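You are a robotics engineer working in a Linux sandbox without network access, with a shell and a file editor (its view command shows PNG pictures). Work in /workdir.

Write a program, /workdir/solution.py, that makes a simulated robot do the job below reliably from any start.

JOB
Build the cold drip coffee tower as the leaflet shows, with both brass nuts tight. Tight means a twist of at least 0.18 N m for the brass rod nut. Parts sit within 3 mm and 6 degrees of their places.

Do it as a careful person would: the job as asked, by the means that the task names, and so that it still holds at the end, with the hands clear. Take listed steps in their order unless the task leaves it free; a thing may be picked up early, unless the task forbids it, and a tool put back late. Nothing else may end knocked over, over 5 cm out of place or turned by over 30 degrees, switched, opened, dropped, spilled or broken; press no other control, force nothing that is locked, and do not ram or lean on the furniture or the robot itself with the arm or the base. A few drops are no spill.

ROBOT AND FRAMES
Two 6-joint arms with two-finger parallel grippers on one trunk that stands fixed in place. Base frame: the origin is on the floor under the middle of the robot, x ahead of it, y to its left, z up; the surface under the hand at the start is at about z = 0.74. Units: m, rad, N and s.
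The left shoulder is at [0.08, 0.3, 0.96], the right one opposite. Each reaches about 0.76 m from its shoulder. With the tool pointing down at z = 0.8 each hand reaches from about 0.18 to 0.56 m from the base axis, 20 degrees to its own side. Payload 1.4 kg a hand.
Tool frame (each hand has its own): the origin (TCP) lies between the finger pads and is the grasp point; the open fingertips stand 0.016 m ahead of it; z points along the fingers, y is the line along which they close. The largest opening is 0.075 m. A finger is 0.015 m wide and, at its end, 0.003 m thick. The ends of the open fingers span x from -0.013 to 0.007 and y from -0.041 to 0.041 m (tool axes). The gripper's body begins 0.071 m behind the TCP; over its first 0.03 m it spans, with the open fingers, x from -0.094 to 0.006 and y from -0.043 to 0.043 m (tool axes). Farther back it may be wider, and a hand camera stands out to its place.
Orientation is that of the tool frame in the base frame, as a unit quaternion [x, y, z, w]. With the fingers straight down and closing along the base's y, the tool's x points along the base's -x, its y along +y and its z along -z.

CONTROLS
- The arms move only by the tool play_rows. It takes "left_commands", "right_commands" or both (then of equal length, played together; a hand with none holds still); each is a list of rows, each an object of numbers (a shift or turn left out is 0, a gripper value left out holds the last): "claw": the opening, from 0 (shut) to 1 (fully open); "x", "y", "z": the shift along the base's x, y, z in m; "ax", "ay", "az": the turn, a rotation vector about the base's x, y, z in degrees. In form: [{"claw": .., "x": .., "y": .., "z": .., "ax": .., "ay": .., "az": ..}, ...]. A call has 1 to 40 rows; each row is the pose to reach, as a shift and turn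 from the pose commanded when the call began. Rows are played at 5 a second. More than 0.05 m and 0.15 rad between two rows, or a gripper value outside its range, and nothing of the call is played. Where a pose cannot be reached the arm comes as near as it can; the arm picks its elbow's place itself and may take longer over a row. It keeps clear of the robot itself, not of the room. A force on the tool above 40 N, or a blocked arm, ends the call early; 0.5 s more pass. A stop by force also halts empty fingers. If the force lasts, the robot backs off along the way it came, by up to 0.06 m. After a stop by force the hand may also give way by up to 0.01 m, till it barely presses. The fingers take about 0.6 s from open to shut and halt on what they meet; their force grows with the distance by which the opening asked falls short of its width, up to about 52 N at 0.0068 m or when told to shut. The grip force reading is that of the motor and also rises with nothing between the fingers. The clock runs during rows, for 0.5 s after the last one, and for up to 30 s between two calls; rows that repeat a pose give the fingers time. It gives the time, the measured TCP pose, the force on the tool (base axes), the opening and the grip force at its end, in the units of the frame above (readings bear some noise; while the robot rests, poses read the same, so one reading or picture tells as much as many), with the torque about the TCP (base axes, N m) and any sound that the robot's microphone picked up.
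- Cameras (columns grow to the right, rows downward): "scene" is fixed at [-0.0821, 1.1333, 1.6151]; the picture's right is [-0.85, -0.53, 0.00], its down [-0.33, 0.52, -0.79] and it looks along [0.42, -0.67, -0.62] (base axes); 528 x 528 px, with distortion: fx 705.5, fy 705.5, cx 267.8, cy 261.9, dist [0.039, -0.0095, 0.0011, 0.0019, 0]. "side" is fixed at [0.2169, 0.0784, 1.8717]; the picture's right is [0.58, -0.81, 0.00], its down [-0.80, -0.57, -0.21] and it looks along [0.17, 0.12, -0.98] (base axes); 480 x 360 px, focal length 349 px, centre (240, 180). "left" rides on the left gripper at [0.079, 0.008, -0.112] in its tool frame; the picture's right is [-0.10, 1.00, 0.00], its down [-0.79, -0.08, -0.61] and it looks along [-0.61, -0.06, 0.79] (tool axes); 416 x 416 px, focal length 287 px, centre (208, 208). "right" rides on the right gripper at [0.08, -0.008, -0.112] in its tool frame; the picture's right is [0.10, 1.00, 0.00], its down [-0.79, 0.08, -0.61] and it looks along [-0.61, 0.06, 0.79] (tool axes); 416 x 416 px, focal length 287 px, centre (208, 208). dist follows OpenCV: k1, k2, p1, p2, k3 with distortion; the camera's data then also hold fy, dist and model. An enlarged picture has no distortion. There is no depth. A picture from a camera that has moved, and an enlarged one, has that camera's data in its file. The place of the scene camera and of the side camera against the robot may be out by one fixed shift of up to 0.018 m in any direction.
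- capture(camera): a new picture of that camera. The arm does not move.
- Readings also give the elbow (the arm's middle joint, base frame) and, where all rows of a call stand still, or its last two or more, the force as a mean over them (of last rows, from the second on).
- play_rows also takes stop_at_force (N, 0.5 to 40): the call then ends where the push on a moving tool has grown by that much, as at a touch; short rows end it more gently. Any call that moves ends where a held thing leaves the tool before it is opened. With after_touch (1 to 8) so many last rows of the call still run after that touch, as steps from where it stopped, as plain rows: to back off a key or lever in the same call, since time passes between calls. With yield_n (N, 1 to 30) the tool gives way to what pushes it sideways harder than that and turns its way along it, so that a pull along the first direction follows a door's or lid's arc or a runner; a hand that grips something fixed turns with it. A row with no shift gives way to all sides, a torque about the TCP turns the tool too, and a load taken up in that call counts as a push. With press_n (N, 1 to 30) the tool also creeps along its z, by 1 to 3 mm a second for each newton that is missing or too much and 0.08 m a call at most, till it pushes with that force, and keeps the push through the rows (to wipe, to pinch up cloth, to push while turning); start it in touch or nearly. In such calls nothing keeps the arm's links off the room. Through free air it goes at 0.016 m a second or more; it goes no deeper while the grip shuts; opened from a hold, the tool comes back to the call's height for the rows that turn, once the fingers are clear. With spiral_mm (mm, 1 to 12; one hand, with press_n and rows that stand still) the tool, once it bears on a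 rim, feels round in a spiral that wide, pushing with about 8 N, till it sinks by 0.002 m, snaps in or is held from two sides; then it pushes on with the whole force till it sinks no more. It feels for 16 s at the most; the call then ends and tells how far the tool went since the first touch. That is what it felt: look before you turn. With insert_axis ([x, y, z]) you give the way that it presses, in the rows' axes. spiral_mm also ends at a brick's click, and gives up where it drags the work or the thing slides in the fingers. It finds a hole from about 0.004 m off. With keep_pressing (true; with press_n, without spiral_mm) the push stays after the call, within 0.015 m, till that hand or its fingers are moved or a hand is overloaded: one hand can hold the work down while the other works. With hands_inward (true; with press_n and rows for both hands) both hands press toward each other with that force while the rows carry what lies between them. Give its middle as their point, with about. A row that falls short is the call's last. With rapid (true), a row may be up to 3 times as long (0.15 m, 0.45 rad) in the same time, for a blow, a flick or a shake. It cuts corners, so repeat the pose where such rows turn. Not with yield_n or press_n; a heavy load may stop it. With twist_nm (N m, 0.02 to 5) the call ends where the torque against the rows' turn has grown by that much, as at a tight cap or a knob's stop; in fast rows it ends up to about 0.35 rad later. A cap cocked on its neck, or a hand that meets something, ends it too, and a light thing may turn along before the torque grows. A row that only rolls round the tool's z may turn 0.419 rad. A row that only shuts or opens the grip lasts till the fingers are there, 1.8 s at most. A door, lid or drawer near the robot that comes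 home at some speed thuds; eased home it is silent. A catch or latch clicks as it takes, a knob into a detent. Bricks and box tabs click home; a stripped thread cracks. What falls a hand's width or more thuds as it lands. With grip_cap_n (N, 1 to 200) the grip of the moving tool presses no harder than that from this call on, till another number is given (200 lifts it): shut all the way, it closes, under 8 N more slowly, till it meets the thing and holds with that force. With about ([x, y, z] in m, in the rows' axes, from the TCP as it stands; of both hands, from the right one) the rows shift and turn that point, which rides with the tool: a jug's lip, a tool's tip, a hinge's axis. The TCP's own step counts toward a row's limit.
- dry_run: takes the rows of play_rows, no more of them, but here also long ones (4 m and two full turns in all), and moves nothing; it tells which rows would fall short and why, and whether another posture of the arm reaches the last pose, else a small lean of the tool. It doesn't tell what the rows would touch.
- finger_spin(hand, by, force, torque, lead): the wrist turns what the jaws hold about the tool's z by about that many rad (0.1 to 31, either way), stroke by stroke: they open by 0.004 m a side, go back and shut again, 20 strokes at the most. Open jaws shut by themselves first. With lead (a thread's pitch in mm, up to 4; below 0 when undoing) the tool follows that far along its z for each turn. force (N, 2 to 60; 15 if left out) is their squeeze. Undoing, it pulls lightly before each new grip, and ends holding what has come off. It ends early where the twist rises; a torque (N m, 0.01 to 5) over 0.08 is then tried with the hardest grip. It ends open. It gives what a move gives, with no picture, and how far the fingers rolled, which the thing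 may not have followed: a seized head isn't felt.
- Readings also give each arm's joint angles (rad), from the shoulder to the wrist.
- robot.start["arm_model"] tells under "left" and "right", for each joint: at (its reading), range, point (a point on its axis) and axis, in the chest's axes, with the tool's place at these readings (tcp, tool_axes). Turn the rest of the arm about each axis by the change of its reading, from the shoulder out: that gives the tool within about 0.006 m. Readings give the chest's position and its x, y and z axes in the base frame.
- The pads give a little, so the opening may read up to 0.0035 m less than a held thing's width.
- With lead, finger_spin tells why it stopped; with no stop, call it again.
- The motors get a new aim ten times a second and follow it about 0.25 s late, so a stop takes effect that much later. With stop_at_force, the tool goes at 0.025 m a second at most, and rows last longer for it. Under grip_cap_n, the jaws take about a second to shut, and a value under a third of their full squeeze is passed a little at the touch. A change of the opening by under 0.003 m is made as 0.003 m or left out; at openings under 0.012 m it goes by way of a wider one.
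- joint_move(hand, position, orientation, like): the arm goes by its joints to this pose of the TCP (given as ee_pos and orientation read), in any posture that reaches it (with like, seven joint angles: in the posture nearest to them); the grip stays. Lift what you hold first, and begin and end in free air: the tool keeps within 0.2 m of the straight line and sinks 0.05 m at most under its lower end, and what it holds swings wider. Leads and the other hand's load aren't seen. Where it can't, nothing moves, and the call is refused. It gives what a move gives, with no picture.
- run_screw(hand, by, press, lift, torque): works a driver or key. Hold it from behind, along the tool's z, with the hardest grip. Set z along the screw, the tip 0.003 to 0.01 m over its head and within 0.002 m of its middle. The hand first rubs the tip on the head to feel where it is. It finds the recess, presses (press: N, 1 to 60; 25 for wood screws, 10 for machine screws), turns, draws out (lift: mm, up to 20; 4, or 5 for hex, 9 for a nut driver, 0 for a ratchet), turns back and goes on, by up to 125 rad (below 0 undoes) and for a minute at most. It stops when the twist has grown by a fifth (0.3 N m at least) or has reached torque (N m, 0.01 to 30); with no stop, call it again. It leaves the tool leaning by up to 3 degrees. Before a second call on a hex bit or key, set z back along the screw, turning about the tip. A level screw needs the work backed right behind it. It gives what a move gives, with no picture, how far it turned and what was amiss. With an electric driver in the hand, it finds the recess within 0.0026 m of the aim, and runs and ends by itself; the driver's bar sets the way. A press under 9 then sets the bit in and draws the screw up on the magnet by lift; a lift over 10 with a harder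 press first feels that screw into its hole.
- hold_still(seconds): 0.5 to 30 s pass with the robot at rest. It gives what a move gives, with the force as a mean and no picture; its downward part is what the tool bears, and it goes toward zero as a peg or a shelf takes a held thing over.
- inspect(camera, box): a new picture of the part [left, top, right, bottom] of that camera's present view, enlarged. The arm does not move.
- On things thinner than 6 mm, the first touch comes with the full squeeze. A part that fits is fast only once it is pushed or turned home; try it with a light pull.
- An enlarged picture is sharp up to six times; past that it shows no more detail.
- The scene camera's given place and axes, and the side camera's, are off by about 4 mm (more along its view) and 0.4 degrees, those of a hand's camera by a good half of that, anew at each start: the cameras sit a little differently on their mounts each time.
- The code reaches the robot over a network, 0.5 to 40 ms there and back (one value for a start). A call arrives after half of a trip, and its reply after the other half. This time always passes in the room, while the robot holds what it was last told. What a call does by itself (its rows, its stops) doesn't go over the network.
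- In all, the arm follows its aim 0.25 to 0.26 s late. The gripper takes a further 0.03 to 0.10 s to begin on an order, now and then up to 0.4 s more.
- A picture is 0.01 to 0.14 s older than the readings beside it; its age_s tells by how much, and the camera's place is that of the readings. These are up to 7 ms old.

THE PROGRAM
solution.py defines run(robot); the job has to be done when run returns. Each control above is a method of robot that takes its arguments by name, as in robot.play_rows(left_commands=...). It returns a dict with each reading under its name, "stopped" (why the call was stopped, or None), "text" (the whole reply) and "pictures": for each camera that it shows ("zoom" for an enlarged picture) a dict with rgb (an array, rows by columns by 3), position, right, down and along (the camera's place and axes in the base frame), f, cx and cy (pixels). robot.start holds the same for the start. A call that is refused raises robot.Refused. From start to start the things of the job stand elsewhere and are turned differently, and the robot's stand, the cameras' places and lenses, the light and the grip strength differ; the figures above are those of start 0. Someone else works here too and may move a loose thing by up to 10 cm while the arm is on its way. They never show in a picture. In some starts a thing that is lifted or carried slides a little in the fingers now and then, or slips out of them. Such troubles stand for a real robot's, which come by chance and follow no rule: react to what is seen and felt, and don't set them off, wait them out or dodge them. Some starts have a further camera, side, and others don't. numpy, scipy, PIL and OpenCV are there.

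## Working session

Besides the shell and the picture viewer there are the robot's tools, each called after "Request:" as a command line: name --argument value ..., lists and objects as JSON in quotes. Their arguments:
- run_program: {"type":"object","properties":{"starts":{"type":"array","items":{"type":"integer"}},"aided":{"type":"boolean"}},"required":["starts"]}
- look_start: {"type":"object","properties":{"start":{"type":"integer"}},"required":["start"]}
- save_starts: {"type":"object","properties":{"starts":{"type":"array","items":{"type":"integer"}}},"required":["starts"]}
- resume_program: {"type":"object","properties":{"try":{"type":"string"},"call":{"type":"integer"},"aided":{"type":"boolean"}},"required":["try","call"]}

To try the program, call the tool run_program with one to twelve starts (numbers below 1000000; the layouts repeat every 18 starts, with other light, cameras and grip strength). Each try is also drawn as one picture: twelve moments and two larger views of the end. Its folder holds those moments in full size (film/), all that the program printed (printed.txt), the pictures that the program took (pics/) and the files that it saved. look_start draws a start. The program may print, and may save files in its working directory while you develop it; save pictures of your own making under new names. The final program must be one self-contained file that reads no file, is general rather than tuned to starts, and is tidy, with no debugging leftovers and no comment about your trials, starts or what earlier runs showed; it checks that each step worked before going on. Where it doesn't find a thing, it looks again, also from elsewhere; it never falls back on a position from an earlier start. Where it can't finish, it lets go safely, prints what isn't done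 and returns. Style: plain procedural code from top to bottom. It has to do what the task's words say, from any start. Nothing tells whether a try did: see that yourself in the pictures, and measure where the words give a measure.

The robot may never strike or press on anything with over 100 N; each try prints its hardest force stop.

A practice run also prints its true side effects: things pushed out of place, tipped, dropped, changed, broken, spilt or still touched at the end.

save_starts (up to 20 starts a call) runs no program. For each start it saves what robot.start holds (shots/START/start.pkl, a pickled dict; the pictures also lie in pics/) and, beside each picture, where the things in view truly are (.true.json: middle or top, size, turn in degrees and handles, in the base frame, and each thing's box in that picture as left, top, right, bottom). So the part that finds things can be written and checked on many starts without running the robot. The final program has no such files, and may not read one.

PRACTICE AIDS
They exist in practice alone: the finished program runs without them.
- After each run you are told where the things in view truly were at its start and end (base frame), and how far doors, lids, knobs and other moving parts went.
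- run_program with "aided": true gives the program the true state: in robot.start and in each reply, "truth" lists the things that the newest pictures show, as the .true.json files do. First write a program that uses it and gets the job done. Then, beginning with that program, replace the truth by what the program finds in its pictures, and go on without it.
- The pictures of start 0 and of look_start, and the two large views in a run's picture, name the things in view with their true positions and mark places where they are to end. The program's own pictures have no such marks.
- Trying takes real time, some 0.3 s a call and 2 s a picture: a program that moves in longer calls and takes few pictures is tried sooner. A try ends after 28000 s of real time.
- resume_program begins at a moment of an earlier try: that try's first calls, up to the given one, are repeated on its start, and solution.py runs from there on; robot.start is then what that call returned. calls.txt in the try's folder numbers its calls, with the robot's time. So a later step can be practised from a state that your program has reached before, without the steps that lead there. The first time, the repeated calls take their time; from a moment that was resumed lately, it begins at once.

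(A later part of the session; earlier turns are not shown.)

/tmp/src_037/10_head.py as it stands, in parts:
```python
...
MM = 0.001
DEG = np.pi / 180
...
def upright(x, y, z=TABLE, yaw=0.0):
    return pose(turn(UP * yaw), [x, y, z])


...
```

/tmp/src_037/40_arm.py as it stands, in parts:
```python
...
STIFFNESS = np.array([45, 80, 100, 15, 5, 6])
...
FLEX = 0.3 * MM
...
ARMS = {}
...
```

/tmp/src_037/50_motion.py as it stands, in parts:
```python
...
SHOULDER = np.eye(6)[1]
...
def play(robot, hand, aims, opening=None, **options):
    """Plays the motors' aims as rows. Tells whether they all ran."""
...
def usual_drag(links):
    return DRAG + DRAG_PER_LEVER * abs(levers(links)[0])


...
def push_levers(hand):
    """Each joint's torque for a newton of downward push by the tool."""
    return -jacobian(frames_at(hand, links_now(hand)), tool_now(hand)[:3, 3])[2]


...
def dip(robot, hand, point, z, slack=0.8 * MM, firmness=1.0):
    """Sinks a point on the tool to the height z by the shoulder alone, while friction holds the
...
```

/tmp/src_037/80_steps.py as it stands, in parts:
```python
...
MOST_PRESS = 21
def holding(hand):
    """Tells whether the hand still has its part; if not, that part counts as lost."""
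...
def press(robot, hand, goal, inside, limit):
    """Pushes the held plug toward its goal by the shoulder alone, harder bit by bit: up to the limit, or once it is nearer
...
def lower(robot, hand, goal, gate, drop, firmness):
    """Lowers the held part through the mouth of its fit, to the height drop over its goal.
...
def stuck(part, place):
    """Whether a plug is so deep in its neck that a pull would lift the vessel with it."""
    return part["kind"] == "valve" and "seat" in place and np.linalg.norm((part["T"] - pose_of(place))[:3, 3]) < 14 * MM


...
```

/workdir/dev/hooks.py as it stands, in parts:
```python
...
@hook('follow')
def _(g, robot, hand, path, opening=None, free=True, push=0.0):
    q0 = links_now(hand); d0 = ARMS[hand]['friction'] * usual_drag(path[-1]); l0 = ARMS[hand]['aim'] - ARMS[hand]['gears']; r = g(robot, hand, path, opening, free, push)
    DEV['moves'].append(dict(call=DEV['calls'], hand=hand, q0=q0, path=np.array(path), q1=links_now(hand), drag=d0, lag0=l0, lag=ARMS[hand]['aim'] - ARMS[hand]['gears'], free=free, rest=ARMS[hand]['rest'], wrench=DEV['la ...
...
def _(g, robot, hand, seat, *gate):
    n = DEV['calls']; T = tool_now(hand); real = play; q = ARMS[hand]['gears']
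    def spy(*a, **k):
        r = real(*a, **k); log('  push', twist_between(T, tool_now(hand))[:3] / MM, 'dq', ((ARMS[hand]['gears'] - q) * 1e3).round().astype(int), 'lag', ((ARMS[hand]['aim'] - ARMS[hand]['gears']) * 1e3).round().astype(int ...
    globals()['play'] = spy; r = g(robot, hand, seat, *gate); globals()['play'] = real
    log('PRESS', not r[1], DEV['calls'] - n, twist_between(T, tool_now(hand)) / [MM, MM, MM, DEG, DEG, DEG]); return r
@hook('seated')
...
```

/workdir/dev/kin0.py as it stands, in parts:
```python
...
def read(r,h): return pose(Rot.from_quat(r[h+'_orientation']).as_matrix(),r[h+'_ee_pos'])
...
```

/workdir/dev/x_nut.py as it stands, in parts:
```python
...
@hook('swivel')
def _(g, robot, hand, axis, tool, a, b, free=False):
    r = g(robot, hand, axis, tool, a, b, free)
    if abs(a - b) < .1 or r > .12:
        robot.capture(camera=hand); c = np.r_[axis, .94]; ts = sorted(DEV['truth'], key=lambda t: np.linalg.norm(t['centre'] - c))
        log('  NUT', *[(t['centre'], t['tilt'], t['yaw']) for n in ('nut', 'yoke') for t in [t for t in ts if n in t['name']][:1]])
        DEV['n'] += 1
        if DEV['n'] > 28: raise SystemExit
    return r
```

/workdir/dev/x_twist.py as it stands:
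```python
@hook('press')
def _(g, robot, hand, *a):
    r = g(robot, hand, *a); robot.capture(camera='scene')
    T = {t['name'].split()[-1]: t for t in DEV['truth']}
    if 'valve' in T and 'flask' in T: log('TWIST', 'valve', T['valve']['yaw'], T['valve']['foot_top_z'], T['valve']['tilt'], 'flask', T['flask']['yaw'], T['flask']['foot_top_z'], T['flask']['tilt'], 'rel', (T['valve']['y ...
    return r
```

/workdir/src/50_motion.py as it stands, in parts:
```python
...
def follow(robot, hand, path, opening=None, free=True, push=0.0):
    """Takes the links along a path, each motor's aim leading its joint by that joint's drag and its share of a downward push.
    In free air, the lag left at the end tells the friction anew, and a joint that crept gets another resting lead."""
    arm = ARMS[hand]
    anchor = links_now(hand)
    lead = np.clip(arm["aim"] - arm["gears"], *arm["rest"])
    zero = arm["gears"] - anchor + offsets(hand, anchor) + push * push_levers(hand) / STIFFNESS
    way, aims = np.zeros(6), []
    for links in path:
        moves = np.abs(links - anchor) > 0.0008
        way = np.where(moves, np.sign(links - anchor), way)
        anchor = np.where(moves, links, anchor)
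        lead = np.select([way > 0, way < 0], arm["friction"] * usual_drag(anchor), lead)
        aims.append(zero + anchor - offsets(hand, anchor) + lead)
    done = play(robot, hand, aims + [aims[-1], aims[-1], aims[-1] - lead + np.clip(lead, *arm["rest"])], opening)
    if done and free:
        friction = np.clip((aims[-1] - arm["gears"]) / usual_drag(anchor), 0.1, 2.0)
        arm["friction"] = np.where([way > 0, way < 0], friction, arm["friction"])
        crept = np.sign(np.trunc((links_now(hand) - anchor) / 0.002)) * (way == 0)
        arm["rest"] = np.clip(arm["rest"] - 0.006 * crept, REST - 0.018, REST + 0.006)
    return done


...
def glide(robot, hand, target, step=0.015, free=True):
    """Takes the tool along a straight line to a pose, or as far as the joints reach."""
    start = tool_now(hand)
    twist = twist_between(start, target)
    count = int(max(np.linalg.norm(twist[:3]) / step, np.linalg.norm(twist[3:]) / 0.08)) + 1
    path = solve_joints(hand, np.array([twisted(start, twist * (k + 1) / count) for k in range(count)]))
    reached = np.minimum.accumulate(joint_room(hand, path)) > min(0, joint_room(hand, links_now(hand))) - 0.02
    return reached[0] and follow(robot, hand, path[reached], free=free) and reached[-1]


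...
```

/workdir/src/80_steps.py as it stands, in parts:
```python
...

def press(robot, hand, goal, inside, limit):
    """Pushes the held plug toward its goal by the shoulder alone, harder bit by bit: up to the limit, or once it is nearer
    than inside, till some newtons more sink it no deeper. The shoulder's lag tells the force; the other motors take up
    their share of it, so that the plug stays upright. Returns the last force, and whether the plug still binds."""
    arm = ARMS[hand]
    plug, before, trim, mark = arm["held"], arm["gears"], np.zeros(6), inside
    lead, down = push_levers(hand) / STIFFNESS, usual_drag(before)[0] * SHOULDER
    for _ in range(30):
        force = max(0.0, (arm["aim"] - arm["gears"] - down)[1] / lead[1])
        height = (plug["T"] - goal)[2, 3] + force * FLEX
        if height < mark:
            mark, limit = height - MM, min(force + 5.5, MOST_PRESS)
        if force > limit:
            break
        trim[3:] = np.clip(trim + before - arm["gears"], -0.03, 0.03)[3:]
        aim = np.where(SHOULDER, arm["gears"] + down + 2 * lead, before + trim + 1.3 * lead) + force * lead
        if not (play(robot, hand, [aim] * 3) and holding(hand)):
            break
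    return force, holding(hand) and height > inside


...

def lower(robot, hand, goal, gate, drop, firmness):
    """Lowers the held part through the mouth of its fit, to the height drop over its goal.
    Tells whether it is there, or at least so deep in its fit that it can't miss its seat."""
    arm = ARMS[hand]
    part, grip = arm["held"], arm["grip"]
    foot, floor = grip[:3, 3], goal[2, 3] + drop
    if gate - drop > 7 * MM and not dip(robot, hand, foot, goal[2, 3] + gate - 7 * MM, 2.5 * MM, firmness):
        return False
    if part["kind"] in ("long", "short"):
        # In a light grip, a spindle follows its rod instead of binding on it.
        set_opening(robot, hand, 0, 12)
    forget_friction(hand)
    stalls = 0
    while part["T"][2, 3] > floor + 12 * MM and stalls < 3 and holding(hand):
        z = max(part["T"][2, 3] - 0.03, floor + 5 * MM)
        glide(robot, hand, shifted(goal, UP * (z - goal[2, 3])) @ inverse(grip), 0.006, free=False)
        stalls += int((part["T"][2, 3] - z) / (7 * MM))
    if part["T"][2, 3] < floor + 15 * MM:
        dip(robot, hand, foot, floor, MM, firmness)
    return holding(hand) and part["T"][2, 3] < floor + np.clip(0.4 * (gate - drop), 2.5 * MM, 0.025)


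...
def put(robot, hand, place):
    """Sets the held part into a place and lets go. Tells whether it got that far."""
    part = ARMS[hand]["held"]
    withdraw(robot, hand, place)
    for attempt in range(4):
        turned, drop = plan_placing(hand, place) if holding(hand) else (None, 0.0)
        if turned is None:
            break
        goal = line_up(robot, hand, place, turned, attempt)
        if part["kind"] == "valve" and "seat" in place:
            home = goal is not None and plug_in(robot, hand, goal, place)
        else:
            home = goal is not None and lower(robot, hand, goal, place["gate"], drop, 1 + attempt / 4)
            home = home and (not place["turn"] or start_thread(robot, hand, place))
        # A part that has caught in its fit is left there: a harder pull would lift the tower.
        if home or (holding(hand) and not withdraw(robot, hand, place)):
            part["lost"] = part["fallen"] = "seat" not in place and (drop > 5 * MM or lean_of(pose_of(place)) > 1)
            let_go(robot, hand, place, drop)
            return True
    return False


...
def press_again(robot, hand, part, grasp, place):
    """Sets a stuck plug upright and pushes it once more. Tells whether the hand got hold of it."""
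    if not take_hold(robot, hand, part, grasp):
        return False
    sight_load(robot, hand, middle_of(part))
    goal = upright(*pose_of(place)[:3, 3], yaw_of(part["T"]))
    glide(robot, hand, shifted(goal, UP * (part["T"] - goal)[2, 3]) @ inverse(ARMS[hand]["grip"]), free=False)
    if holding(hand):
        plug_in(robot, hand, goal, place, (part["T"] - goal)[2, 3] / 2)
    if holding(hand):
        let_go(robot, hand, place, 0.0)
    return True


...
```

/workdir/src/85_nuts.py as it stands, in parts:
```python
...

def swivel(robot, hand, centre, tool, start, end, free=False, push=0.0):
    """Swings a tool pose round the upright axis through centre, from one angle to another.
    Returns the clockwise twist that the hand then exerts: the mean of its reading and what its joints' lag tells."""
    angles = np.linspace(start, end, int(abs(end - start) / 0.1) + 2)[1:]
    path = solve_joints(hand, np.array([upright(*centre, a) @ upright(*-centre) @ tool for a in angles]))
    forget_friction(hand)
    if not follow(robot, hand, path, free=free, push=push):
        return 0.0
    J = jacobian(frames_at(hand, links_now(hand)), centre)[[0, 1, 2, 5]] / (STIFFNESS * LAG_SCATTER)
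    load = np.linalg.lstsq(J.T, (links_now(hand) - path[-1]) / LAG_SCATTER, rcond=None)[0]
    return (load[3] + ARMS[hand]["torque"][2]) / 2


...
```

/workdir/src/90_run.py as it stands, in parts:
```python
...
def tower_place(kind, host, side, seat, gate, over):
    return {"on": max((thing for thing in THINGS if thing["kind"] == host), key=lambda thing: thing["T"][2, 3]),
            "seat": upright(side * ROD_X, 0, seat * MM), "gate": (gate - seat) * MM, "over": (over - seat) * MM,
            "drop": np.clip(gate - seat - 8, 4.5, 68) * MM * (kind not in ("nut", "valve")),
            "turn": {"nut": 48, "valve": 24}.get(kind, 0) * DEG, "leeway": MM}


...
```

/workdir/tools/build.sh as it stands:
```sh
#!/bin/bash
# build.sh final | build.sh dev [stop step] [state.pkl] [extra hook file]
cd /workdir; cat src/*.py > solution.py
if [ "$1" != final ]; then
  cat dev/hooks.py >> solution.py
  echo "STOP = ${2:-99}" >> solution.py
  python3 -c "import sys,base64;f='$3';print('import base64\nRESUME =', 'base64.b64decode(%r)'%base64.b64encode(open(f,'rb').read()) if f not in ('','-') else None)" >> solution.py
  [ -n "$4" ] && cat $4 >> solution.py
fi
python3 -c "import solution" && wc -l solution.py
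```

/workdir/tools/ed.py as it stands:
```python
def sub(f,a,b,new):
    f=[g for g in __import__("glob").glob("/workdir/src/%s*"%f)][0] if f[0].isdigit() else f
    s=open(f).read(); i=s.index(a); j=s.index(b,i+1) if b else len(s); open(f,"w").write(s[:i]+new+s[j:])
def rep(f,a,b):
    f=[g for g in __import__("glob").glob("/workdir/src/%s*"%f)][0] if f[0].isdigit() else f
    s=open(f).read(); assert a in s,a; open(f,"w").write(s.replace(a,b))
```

```bash
cd /workdir && python3 - <<'E'
exec(open('tools/ed.py').read())
sub('80','def press(robot','def lower(','''def press(robot, hand, goal, inside):
    """Pushes the held plug toward its goal by the shoulder alone, harder bit by bit. Once it is nearer than inside,
    the push ends where some newtons more sink it no deeper. The shoulder's lag tells the force; the other
    motors take up their share of it, so that the plug stays upright. Returns the last force."""
    arm = ARMS[hand]
    plug, before, trim, mark, limit = arm["held"], arm["gears"], np.zeros(6), inside, MOST_PRESS
    lead, down = push_levers(hand) / STIFFNESS, usual_drag(before)[0] * SHOULDER
    for _ in range(30):
        force = max(0.0, (arm["aim"] - arm["gears"] - down)[1] / lead[1])
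        height = (plug["T"] - goal)[2, 3] + force * FLEX
        if height < mark:
            mark, limit = height - MM, min(force + 4.5, MOST_PRESS)
        # Well beyond the goal, it is the fingers that slide down the plug.
        if force > limit or height < -3 * MM:
            break
        trim[3:] = np.clip(trim + before - arm["gears"], -0.03, 0.03)[3:]
        aim = np.where(SHOULDER, arm["gears"] + down + 2 * lead, before + trim + 1.3 * lead) + force * lead
        if not (play(robot, hand, [aim] * 3) and holding(hand)):
            break
    return force


def plug_in(robot, hand, goal, gate, inside=7 * MM):
    """Pushes the held plug home, and eases off. Tells whether the hand still holds it."""
    arm = ARMS[hand]
    dip(robot, hand, arm["grip"][:3, 3], goal[2, 3] + gate - MM, 1.5 * MM)
    if not holding(hand):
        return False
    force = press(robot, hand, goal, inside)
    lever, up = push_levers(hand), usual_drag(arm["gears"])[1] * SHOULDER
    play(robot, hand, [arm["gears"] + 0.9 * up + left * lever / STIFFNESS - SHOULDER * (force - left) * FLEX / lever[1]
                       for left in np.linspace(force, 0, 8)])
    return holding(hand)


''')
rep('80','plug_in(robot, hand, goal, place)\n','plug_in(robot, hand, goal, place["gate"])\n')
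rep('80','plug_in(robot, hand, goal, place, (part','plug_in(robot, hand, goal, place["gate"], (part')
rep('90','"turn": {"nut": 48, "valve": 24}.get(kind, 0) * DEG','"turn": 48 * DEG * (kind == "nut")')
rep('85','free=False, push=0.0):','free=False):')
rep('85','free=free, push=push)','free=free)')
rep('50','opening=None, free=True, push=0.0):','opening=None, free=True):')
rep('50',"by that joint's drag and its share of a downward push.","by that joint's drag.")
rep('50',' + push * push_levers(hand) / STIFFNESS','')
E
diff <(cat /tmp/src_035/*.py) <(cat src/*.py) | head -220; tools/build.sh dev 15 runs/034_start137/state14.pkl dev/x_twist.py; sed -i "s/log('PRESS', not r\[1\],/log('PRESS', round(r, 1),/" dev/hooks.py;  tools/build.sh dev 15 runs/034_start137/state14.pkl dev/x_twist.py
```

```text
978a979,983
> def push_levers(hand):
>     """Each joint's torque for a newton of downward push by the tool."""
>     return -jacobian(frames_at(hand, links_now(hand)), tool_now(hand)[:3, 3])[2]
> 
> 
980,981c985,986
<     """Takes the links along a path, each motor's aim leading its joint by that joint's drag. In free air,
<     the lag left at the end tells the friction anew, and a joint that crept gets another resting lead."""
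---
>     """Takes the links along a path, each motor's aim leading its joint by that joint's drag.
>     In free air, the lag left at the end tells the friction anew, and a joint that crept gets another resting lead."""
1093c1098
< def dip(robot, hand, point, z, slack=0.8 * MM):
---
> def dip(robot, hand, point, z, slack=0.8 * MM, firmness=1.0):
1097c1102
<     before, drag = arm["gears"], usual_drag(arm["gears"])[0, 1]
---
>     before, drag, touch = arm["gears"], usual_drag(arm["gears"])[0, 1], firmness * TOUCH_LAG
1100c1105
<         touches = lag > drag + 0.8 * TOUCH_LAG or (before - arm["gears"])[2:4].sum() > 0.01
---
>         touches = lag > drag + 0.8 * touch or (before - arm["gears"])[2:4].sum() > 0.01
1105c1110
<         leads = np.linspace(first, min(first + max(rest, 0.005), drag + TOUCH_LAG), 2 + int(min(rest, 0.03) / 0.008))
---
>         leads = np.linspace(first, min(first + max(rest, 0.005), drag + touch), 2 + int(min(rest, 0.03) / 0.008))
1811,1813c1816,1817
< # A plug is in its neck once it is this near its seat. Under a harder push (N), the wrist would give way.
< IN_NECK = 7 * MM
< MOST_PRESS = 18
---
> # Under a harder push (N), the wrist would give way.
> MOST_PRESS = 21
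1956,1959c1960,1963
< def press(robot, hand, goal, gate, limit):
<     """Sinks the held plug through a neck's mouth to its goal by the shoulder alone, pushing harder bit by bit: up to the
<     limit, or once it is in, till some newtons more sink it no deeper. The shoulder's lag tells the force; the other motors
<     take up their share of it, so that the plug stays upright. Then it eases off. Tells whether the plug went in."""
---
> def press(robot, hand, goal, inside):
>     """Pushes the held plug toward its goal by the shoulder alone, harder bit by bit. Once it is nearer than inside,
>     the push ends where some newtons more sink it no deeper. The shoulder's lag tells the force; the other
>     motors take up their share of it, so that the plug stays upright. Returns the last force."""
1961,1964c1965,1966
<     plug, before, trim, mark = arm["held"], arm["gears"], np.zeros(6), IN_NECK
<     dip(robot, hand, arm["grip"][:3, 3], goal[2, 3] + gate - MM, 1.5 * MM)
<     lever = -jacobian(frames_at(hand, links_now(hand)), tool_now(hand)[:3, 3])[2]
<     lead, (down, up) = lever / STIFFNESS, usual_drag(before) * SHOULDER
---
>     plug, before, trim, mark, limit = arm["held"], arm["gears"], np.zeros(6), inside, MOST_PRESS
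>     lead, down = push_levers(hand) / STIFFNESS, usual_drag(before)[0] * SHOULDER
1969,1970c1971,1973
<             mark, limit = height - MM, np.clip(force + 4.5, limit, MOST_PRESS)
<         if force > limit:
---
>             mark, limit = height - MM, min(force + 4.5, MOST_PRESS)
>         # Well beyond the goal, it is the fingers that slide down the plug.
>         if force > limit or height < -3 * MM:
1976,1978c1979
<     play(robot, hand, [arm["gears"] + 0.9 * up + lead * left - SHOULDER * (force - left) * FLEX / lever[1]
<                        for left in np.linspace(force, 0, 8)])
<     return holding(hand) and height < IN_NECK
---
>     return force
1981,1992c1982,1992
< def plug_in(robot, hand, place, turned):
<     """Tries the held plug in its neck. Where it binds, it is lifted and turned a little; only after
<     several such tries is it pushed harder. Tells whether it went in."""
<     plug, gate = ARMS[hand]["held"], place["gate"]
<     for attempt in range(11):
<         goal = pose_of(place) @ turned @ upright(0, 0, 0, -(attempt * 6.5 * DEG % place["turn"]))
<         if poise_at_mouth(robot, hand, goal, gate) and press(robot, hand, goal, gate, max(4, 2 * attempt - 4)):
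<             return True
<         if not poise_at_mouth(robot, hand, goal, gate):
<             break
<         sight_load(robot, hand, middle_of(plug))
<     return False
---
> def plug_in(robot, hand, goal, gate, inside=7 * MM):
>     """Pushes the held plug home, and eases off. Tells whether the hand still holds it."""
>     arm = ARMS[hand]
>     dip(robot, hand, arm["grip"][:3, 3], goal[2, 3] + gate - MM, 1.5 * MM)
>     if not holding(hand):
>         return False
>     force = press(robot, hand, goal, inside)
>     lever, up = push_levers(hand), usual_drag(arm["gears"])[1] * SHOULDER
>     play(robot, hand, [arm["gears"] + 0.9 * up + left * lever / STIFFNESS - SHOULDER * (force - left) * FLEX / lever[1]
>                        for left in np.linspace(force, 0, 8)])
>     return holding(hand)
1995c1995
< def lower(robot, hand, goal, gate, drop):
---
> def lower(robot, hand, goal, gate, drop, firmness):
2001c2001
<     if gate - drop > 7 * MM and not dip(robot, hand, foot, goal[2, 3] + gate - 7 * MM, 2.5 * MM):
---
>     if gate - drop > 7 * MM and not dip(robot, hand, foot, goal[2, 3] + gate - 7 * MM, 2.5 * MM, firmness):
2013c2013
<         dip(robot, hand, foot, floor, MM)
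---
>         dip(robot, hand, foot, floor, MM, firmness)
2053c2053
<             home = goal is not None and plug_in(robot, hand, place, turned)
---
>             home = goal is not None and plug_in(robot, hand, goal, place["gate"])
2055c2055
<             home = goal is not None and lower(robot, hand, goal, place["gate"], drop)
---
>             home = goal is not None and lower(robot, hand, goal, place["gate"], drop, 1 + attempt / 4)
2067c2067
<     return part["kind"] == "valve" and "seat" in place and np.linalg.norm((part["T"] - pose_of(place))[:3, 3]) < 10 * MM
---
>     return part["kind"] == "valve" and "seat" in place and np.linalg.norm((part["T"] - pose_of(place))[:3, 3]) < 14 * MM
2078c2078
<         press(robot, hand, goal, place["gate"], 12)
---
>         plug_in(robot, hand, goal, place["gate"], (part["T"] - goal)[2, 3] / 2)
2353c2353
<             "turn": {"nut": 48, "valve": 24}.get(kind, 0) * DEG, "leeway": MM}
---
>             "turn": 48 * DEG * (kind == "nut"), "leeway": MM}
2624 solution.py
2624 solution.py
```

```bash
cd /workdir && python3 - <<'E'
exec(open('tools/ed.py').read())
rep('80','plug_in(robot, hand, goal, place["gate"])\n','plug_in(robot, hand, goal, place["gate"]) and stuck(part, place)\n')
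rep('dev/hooks.py',"opening=None, free=True, push=0.0):","opening=None, free=True):")
rep('dev/hooks.py',"opening, free, push)","opening, free)")
E
tools/build.sh dev 15 runs/034_start137/state14.pkl dev/x_twist.py
```

```text
2624 solution.py
```

Request:
resume_program --try "034_start137" --call 1045 --aided true

```text
start 137: the program ran to its end; ended at 1957 s after 67 calls; force stops 0; side effects: none; picture: runs/038_start137/film.png
truly, at the start (base frame, m): cork mat middle [0.323, -0.055, 0.744], turned -15.0 degrees; red banded beaker middle [0.268, -0.459, 0.772], turned 13.0 degrees; long wooden spindle middle [0.579, 0.208, 0.784], turned 99.0 degrees; short wooden spindle middle [0.586, 0.01, 0.771], turned -17.0 degrees; wooden yoke middle [0.469, 0.251, 0.745], turned 82.0 degrees; long wooden spindle middle [0.363, -0.311, 0.784], turned 19.0 degrees; short wooden spindle middle [0.675, -0.41, 0.771], turned 13.0 degrees; wooden yoke middle [0.622, -0.288, 0.745], turned -54.0 degrees; green banded grounds cup middle [0.275, -0.205, 0.768], turned -45.0 degrees; blue banded water flask middle [0.481, 0.075, 0.783], turned -113.0 degrees; steel stem sieve middle [0.438, -0.29, 0.761], turned -28.0 degrees; white drip spreader middle [0.405, -0.492, 0.747], turned 155.0 degrees; blue drip valve middle [0.519, -0.492, 0.792], turned 43.0 degrees; wooden flask lid middle [0.367, 0.39, 0.747], turned -123.0 degrees; brass rod nut middle [0.279, 0.132, 0.748], turned 47.0 degrees; brass rod nut middle [0.395, 0.111, 0.748], turned -68.0 degrees
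truly, at the end (base frame, m): cork mat middle [0.454, -0.09, 0.764], turned -51.0 degrees; red banded beaker middle [0.454, -0.089, 0.801], turned 72.0 degrees; long wooden spindle middle [0.453, -0.019, 0.804], turned 76.0 degrees; short wooden spindle middle [0.453, -0.02, 0.889], turned 6.0 degrees; wooden yoke middle [0.453, -0.09, 0.925], turned 90.0 degrees; long wooden spindle middle [0.454, -0.16, 0.804], turned 43.0 degrees; short wooden spindle middle [0.454, -0.16, 0.889], turned 43.0 degrees; wooden yoke middle [0.453, -0.09, 0.853], turned 90.0 degrees; green banded grounds cup middle [0.452, -0.09, 0.87], turned 14.0 degrees; blue banded water flask middle [0.453, -0.09, 0.957], turned -125.0 degrees; steel stem sieve middle [0.451, -0.09, 0.867], turned 1.0 degrees; white drip spreader middle [0.451, -0.091, 0.899], turned -152.0 degrees; blue drip valve middle [0.454, -0.089, 0.97], turned 90.0 degrees; wooden flask lid middle [0.367, 0.39, 0.747], turned -123.0 degrees; brass rod nut middle [0.453, -0.02, 0.938], turned 32.0 degrees; brass rod nut middle [0.454, -0.16, 0.938], turned -100.0 degrees
step 15 1112  1957 end real 2454 cpu 8 mem 132
```

```bash
cd /workdir; grep -E "TWIST|PRESS|push|dip|poise|seated|TRUTH|plan" runs/038_start137/log.txt | cut -c1-200
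```

```text
1045     0 plan valve [ 523.3 -502.8  740. ] ('right', 'tilt 44', True) 1.9s
1058  1888  poise True 4 [-0.6  0.2  0.   0.7  0.1  0.3] h 8.3 el 1.88
1061  1892  dip True 3 -2.3 dq [ 2 21  1 -1  0  0] lag [ 5 26  4  3 12  8]
1076  1918  poise True 7 [-0.7 -0.2 -0.   0.2 -0.5  0.2] h 4.2 el 1.28
1086  1930  poise True 7 [ 0.6  0.1  0.  -0.3  0.1  0.1] h 9.8 el 1.66
1088  1933  dip True 2 1.3 dq [ 1 21  2 -1  0  0] lag [ 2 29 -8  8 10  8]
1089  1934   push [ 0.8  0.  -3.9] dq [ 0 10  0  0  2 -1] lag [ 0 30 10 25 -4  1] [-0.1, -0.6, 3.4]
1090  1935   push [ 0.6  0.4 -4.3] dq [ 2 10  1 -1  3 -1] lag [-1 40 10 27 -7  2] [-2.6, -2.6, 3.7]
1091  1936   push [ 0.4  0.6 -4.6] dq [ 2 10  1 -1  4 -1] lag [ -2  49  18  45 -12   4] [-2.4, -2.7, 5.4]
1092  1938   push [ 0.6  0.2 -5.1] dq [ 1 11  1 -1  2 -3] lag [  0  59  24  63 -16   6] [-4.3, -2.9, 6.2]
1093  1939   push [ 0.1  0.5 -5.7] dq [ 2 12  2  1  3 -3] lag [ -1  69  31  79 -21  10] [-1.8, -1.3, 9.7]
1094  1940   push [-0.2  0.7 -6.1] dq [ 3 12  3  1  3 -3] lag [ -2  79  38  96 -25  12] [-4.8, -3.2, 10.9]
1095  1941   push [-0.4  1.  -6.4] dq [ 4 12  3  1  2 -4] lag [ -2  89  45 113 -29  16] [-5.0, -2.9, 13.8]
1096  1942   push [-0.1  0.7 -7. ] dq [ 3 14  3  1  2 -4] lag [ -1  98  53 130 -33  19] [-4.9, -3.4, 15.6]
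1097  1943   push [ 0.6  1.4 -9.4] dq [ 4 21  2 -1  2 -3] lag [ -2 101  60 146 -36  22] [-5.1, -1.8, 15.8]
1098  1944   push [  1.3   0.9 -13.3] dq [ 2 30  2  1  2 -1] lag [  0 102  63 151 -39  23] [-5.4, -4.1, 16.4]
1099  1946   push [  1.6   1.9 -16.6] dq [ 3 39  1  0  0 -1] lag [ -1 104  65 153 -40  23] [-5.8, -3.5, 16.2]
1100  1947   push [  2.2   2.  -17.9] dq [ 2 42  1 -2  1 -1] lag [  0 111  65 158 -40  24] [-3.5, -2.9, 17.7]
1101  1948   push [  1.6   2.8 -20.3] dq [ 5 48  1  0  0  1] lag [ -2 116  71 170 -42  23] [-5.4, -3.7, 18.0]
1102  1949   push [  2.    2.4 -23.4] dq [ 3 54  2  0  0  3] lag [ -1 120  74 178 -43  19] [-3.9, -2.6, 19.2]
1103  1950   push [  2.1   2.2 -23.9] dq [ 3 55  2  0  0  1] lag [  0 129  76 184 -44  18] [-5.9, -4.6, 19.8]
1104  1951   push [  1.2   1.7 -26.1] dq [ 3 56  7  0  0  1] lag [  0 139  78 201 -46  17] [-6.0, -3.4, 20.3]
1104  1951 PRESS 22.7 16 [  1.2   1.7 -26.1  -1.6   3.2   0.1]
1105  1951 TWIST valve 90.0 [0.918, 1.022] 1 flask -125.0 [0.914, 1.0] 0 rel -10.0
1112  1957  TRUTH blue drip valve [0.454, -0.089, 0.97] [0.918, 1.022] 1 90.0
1112  1957 seated True
```

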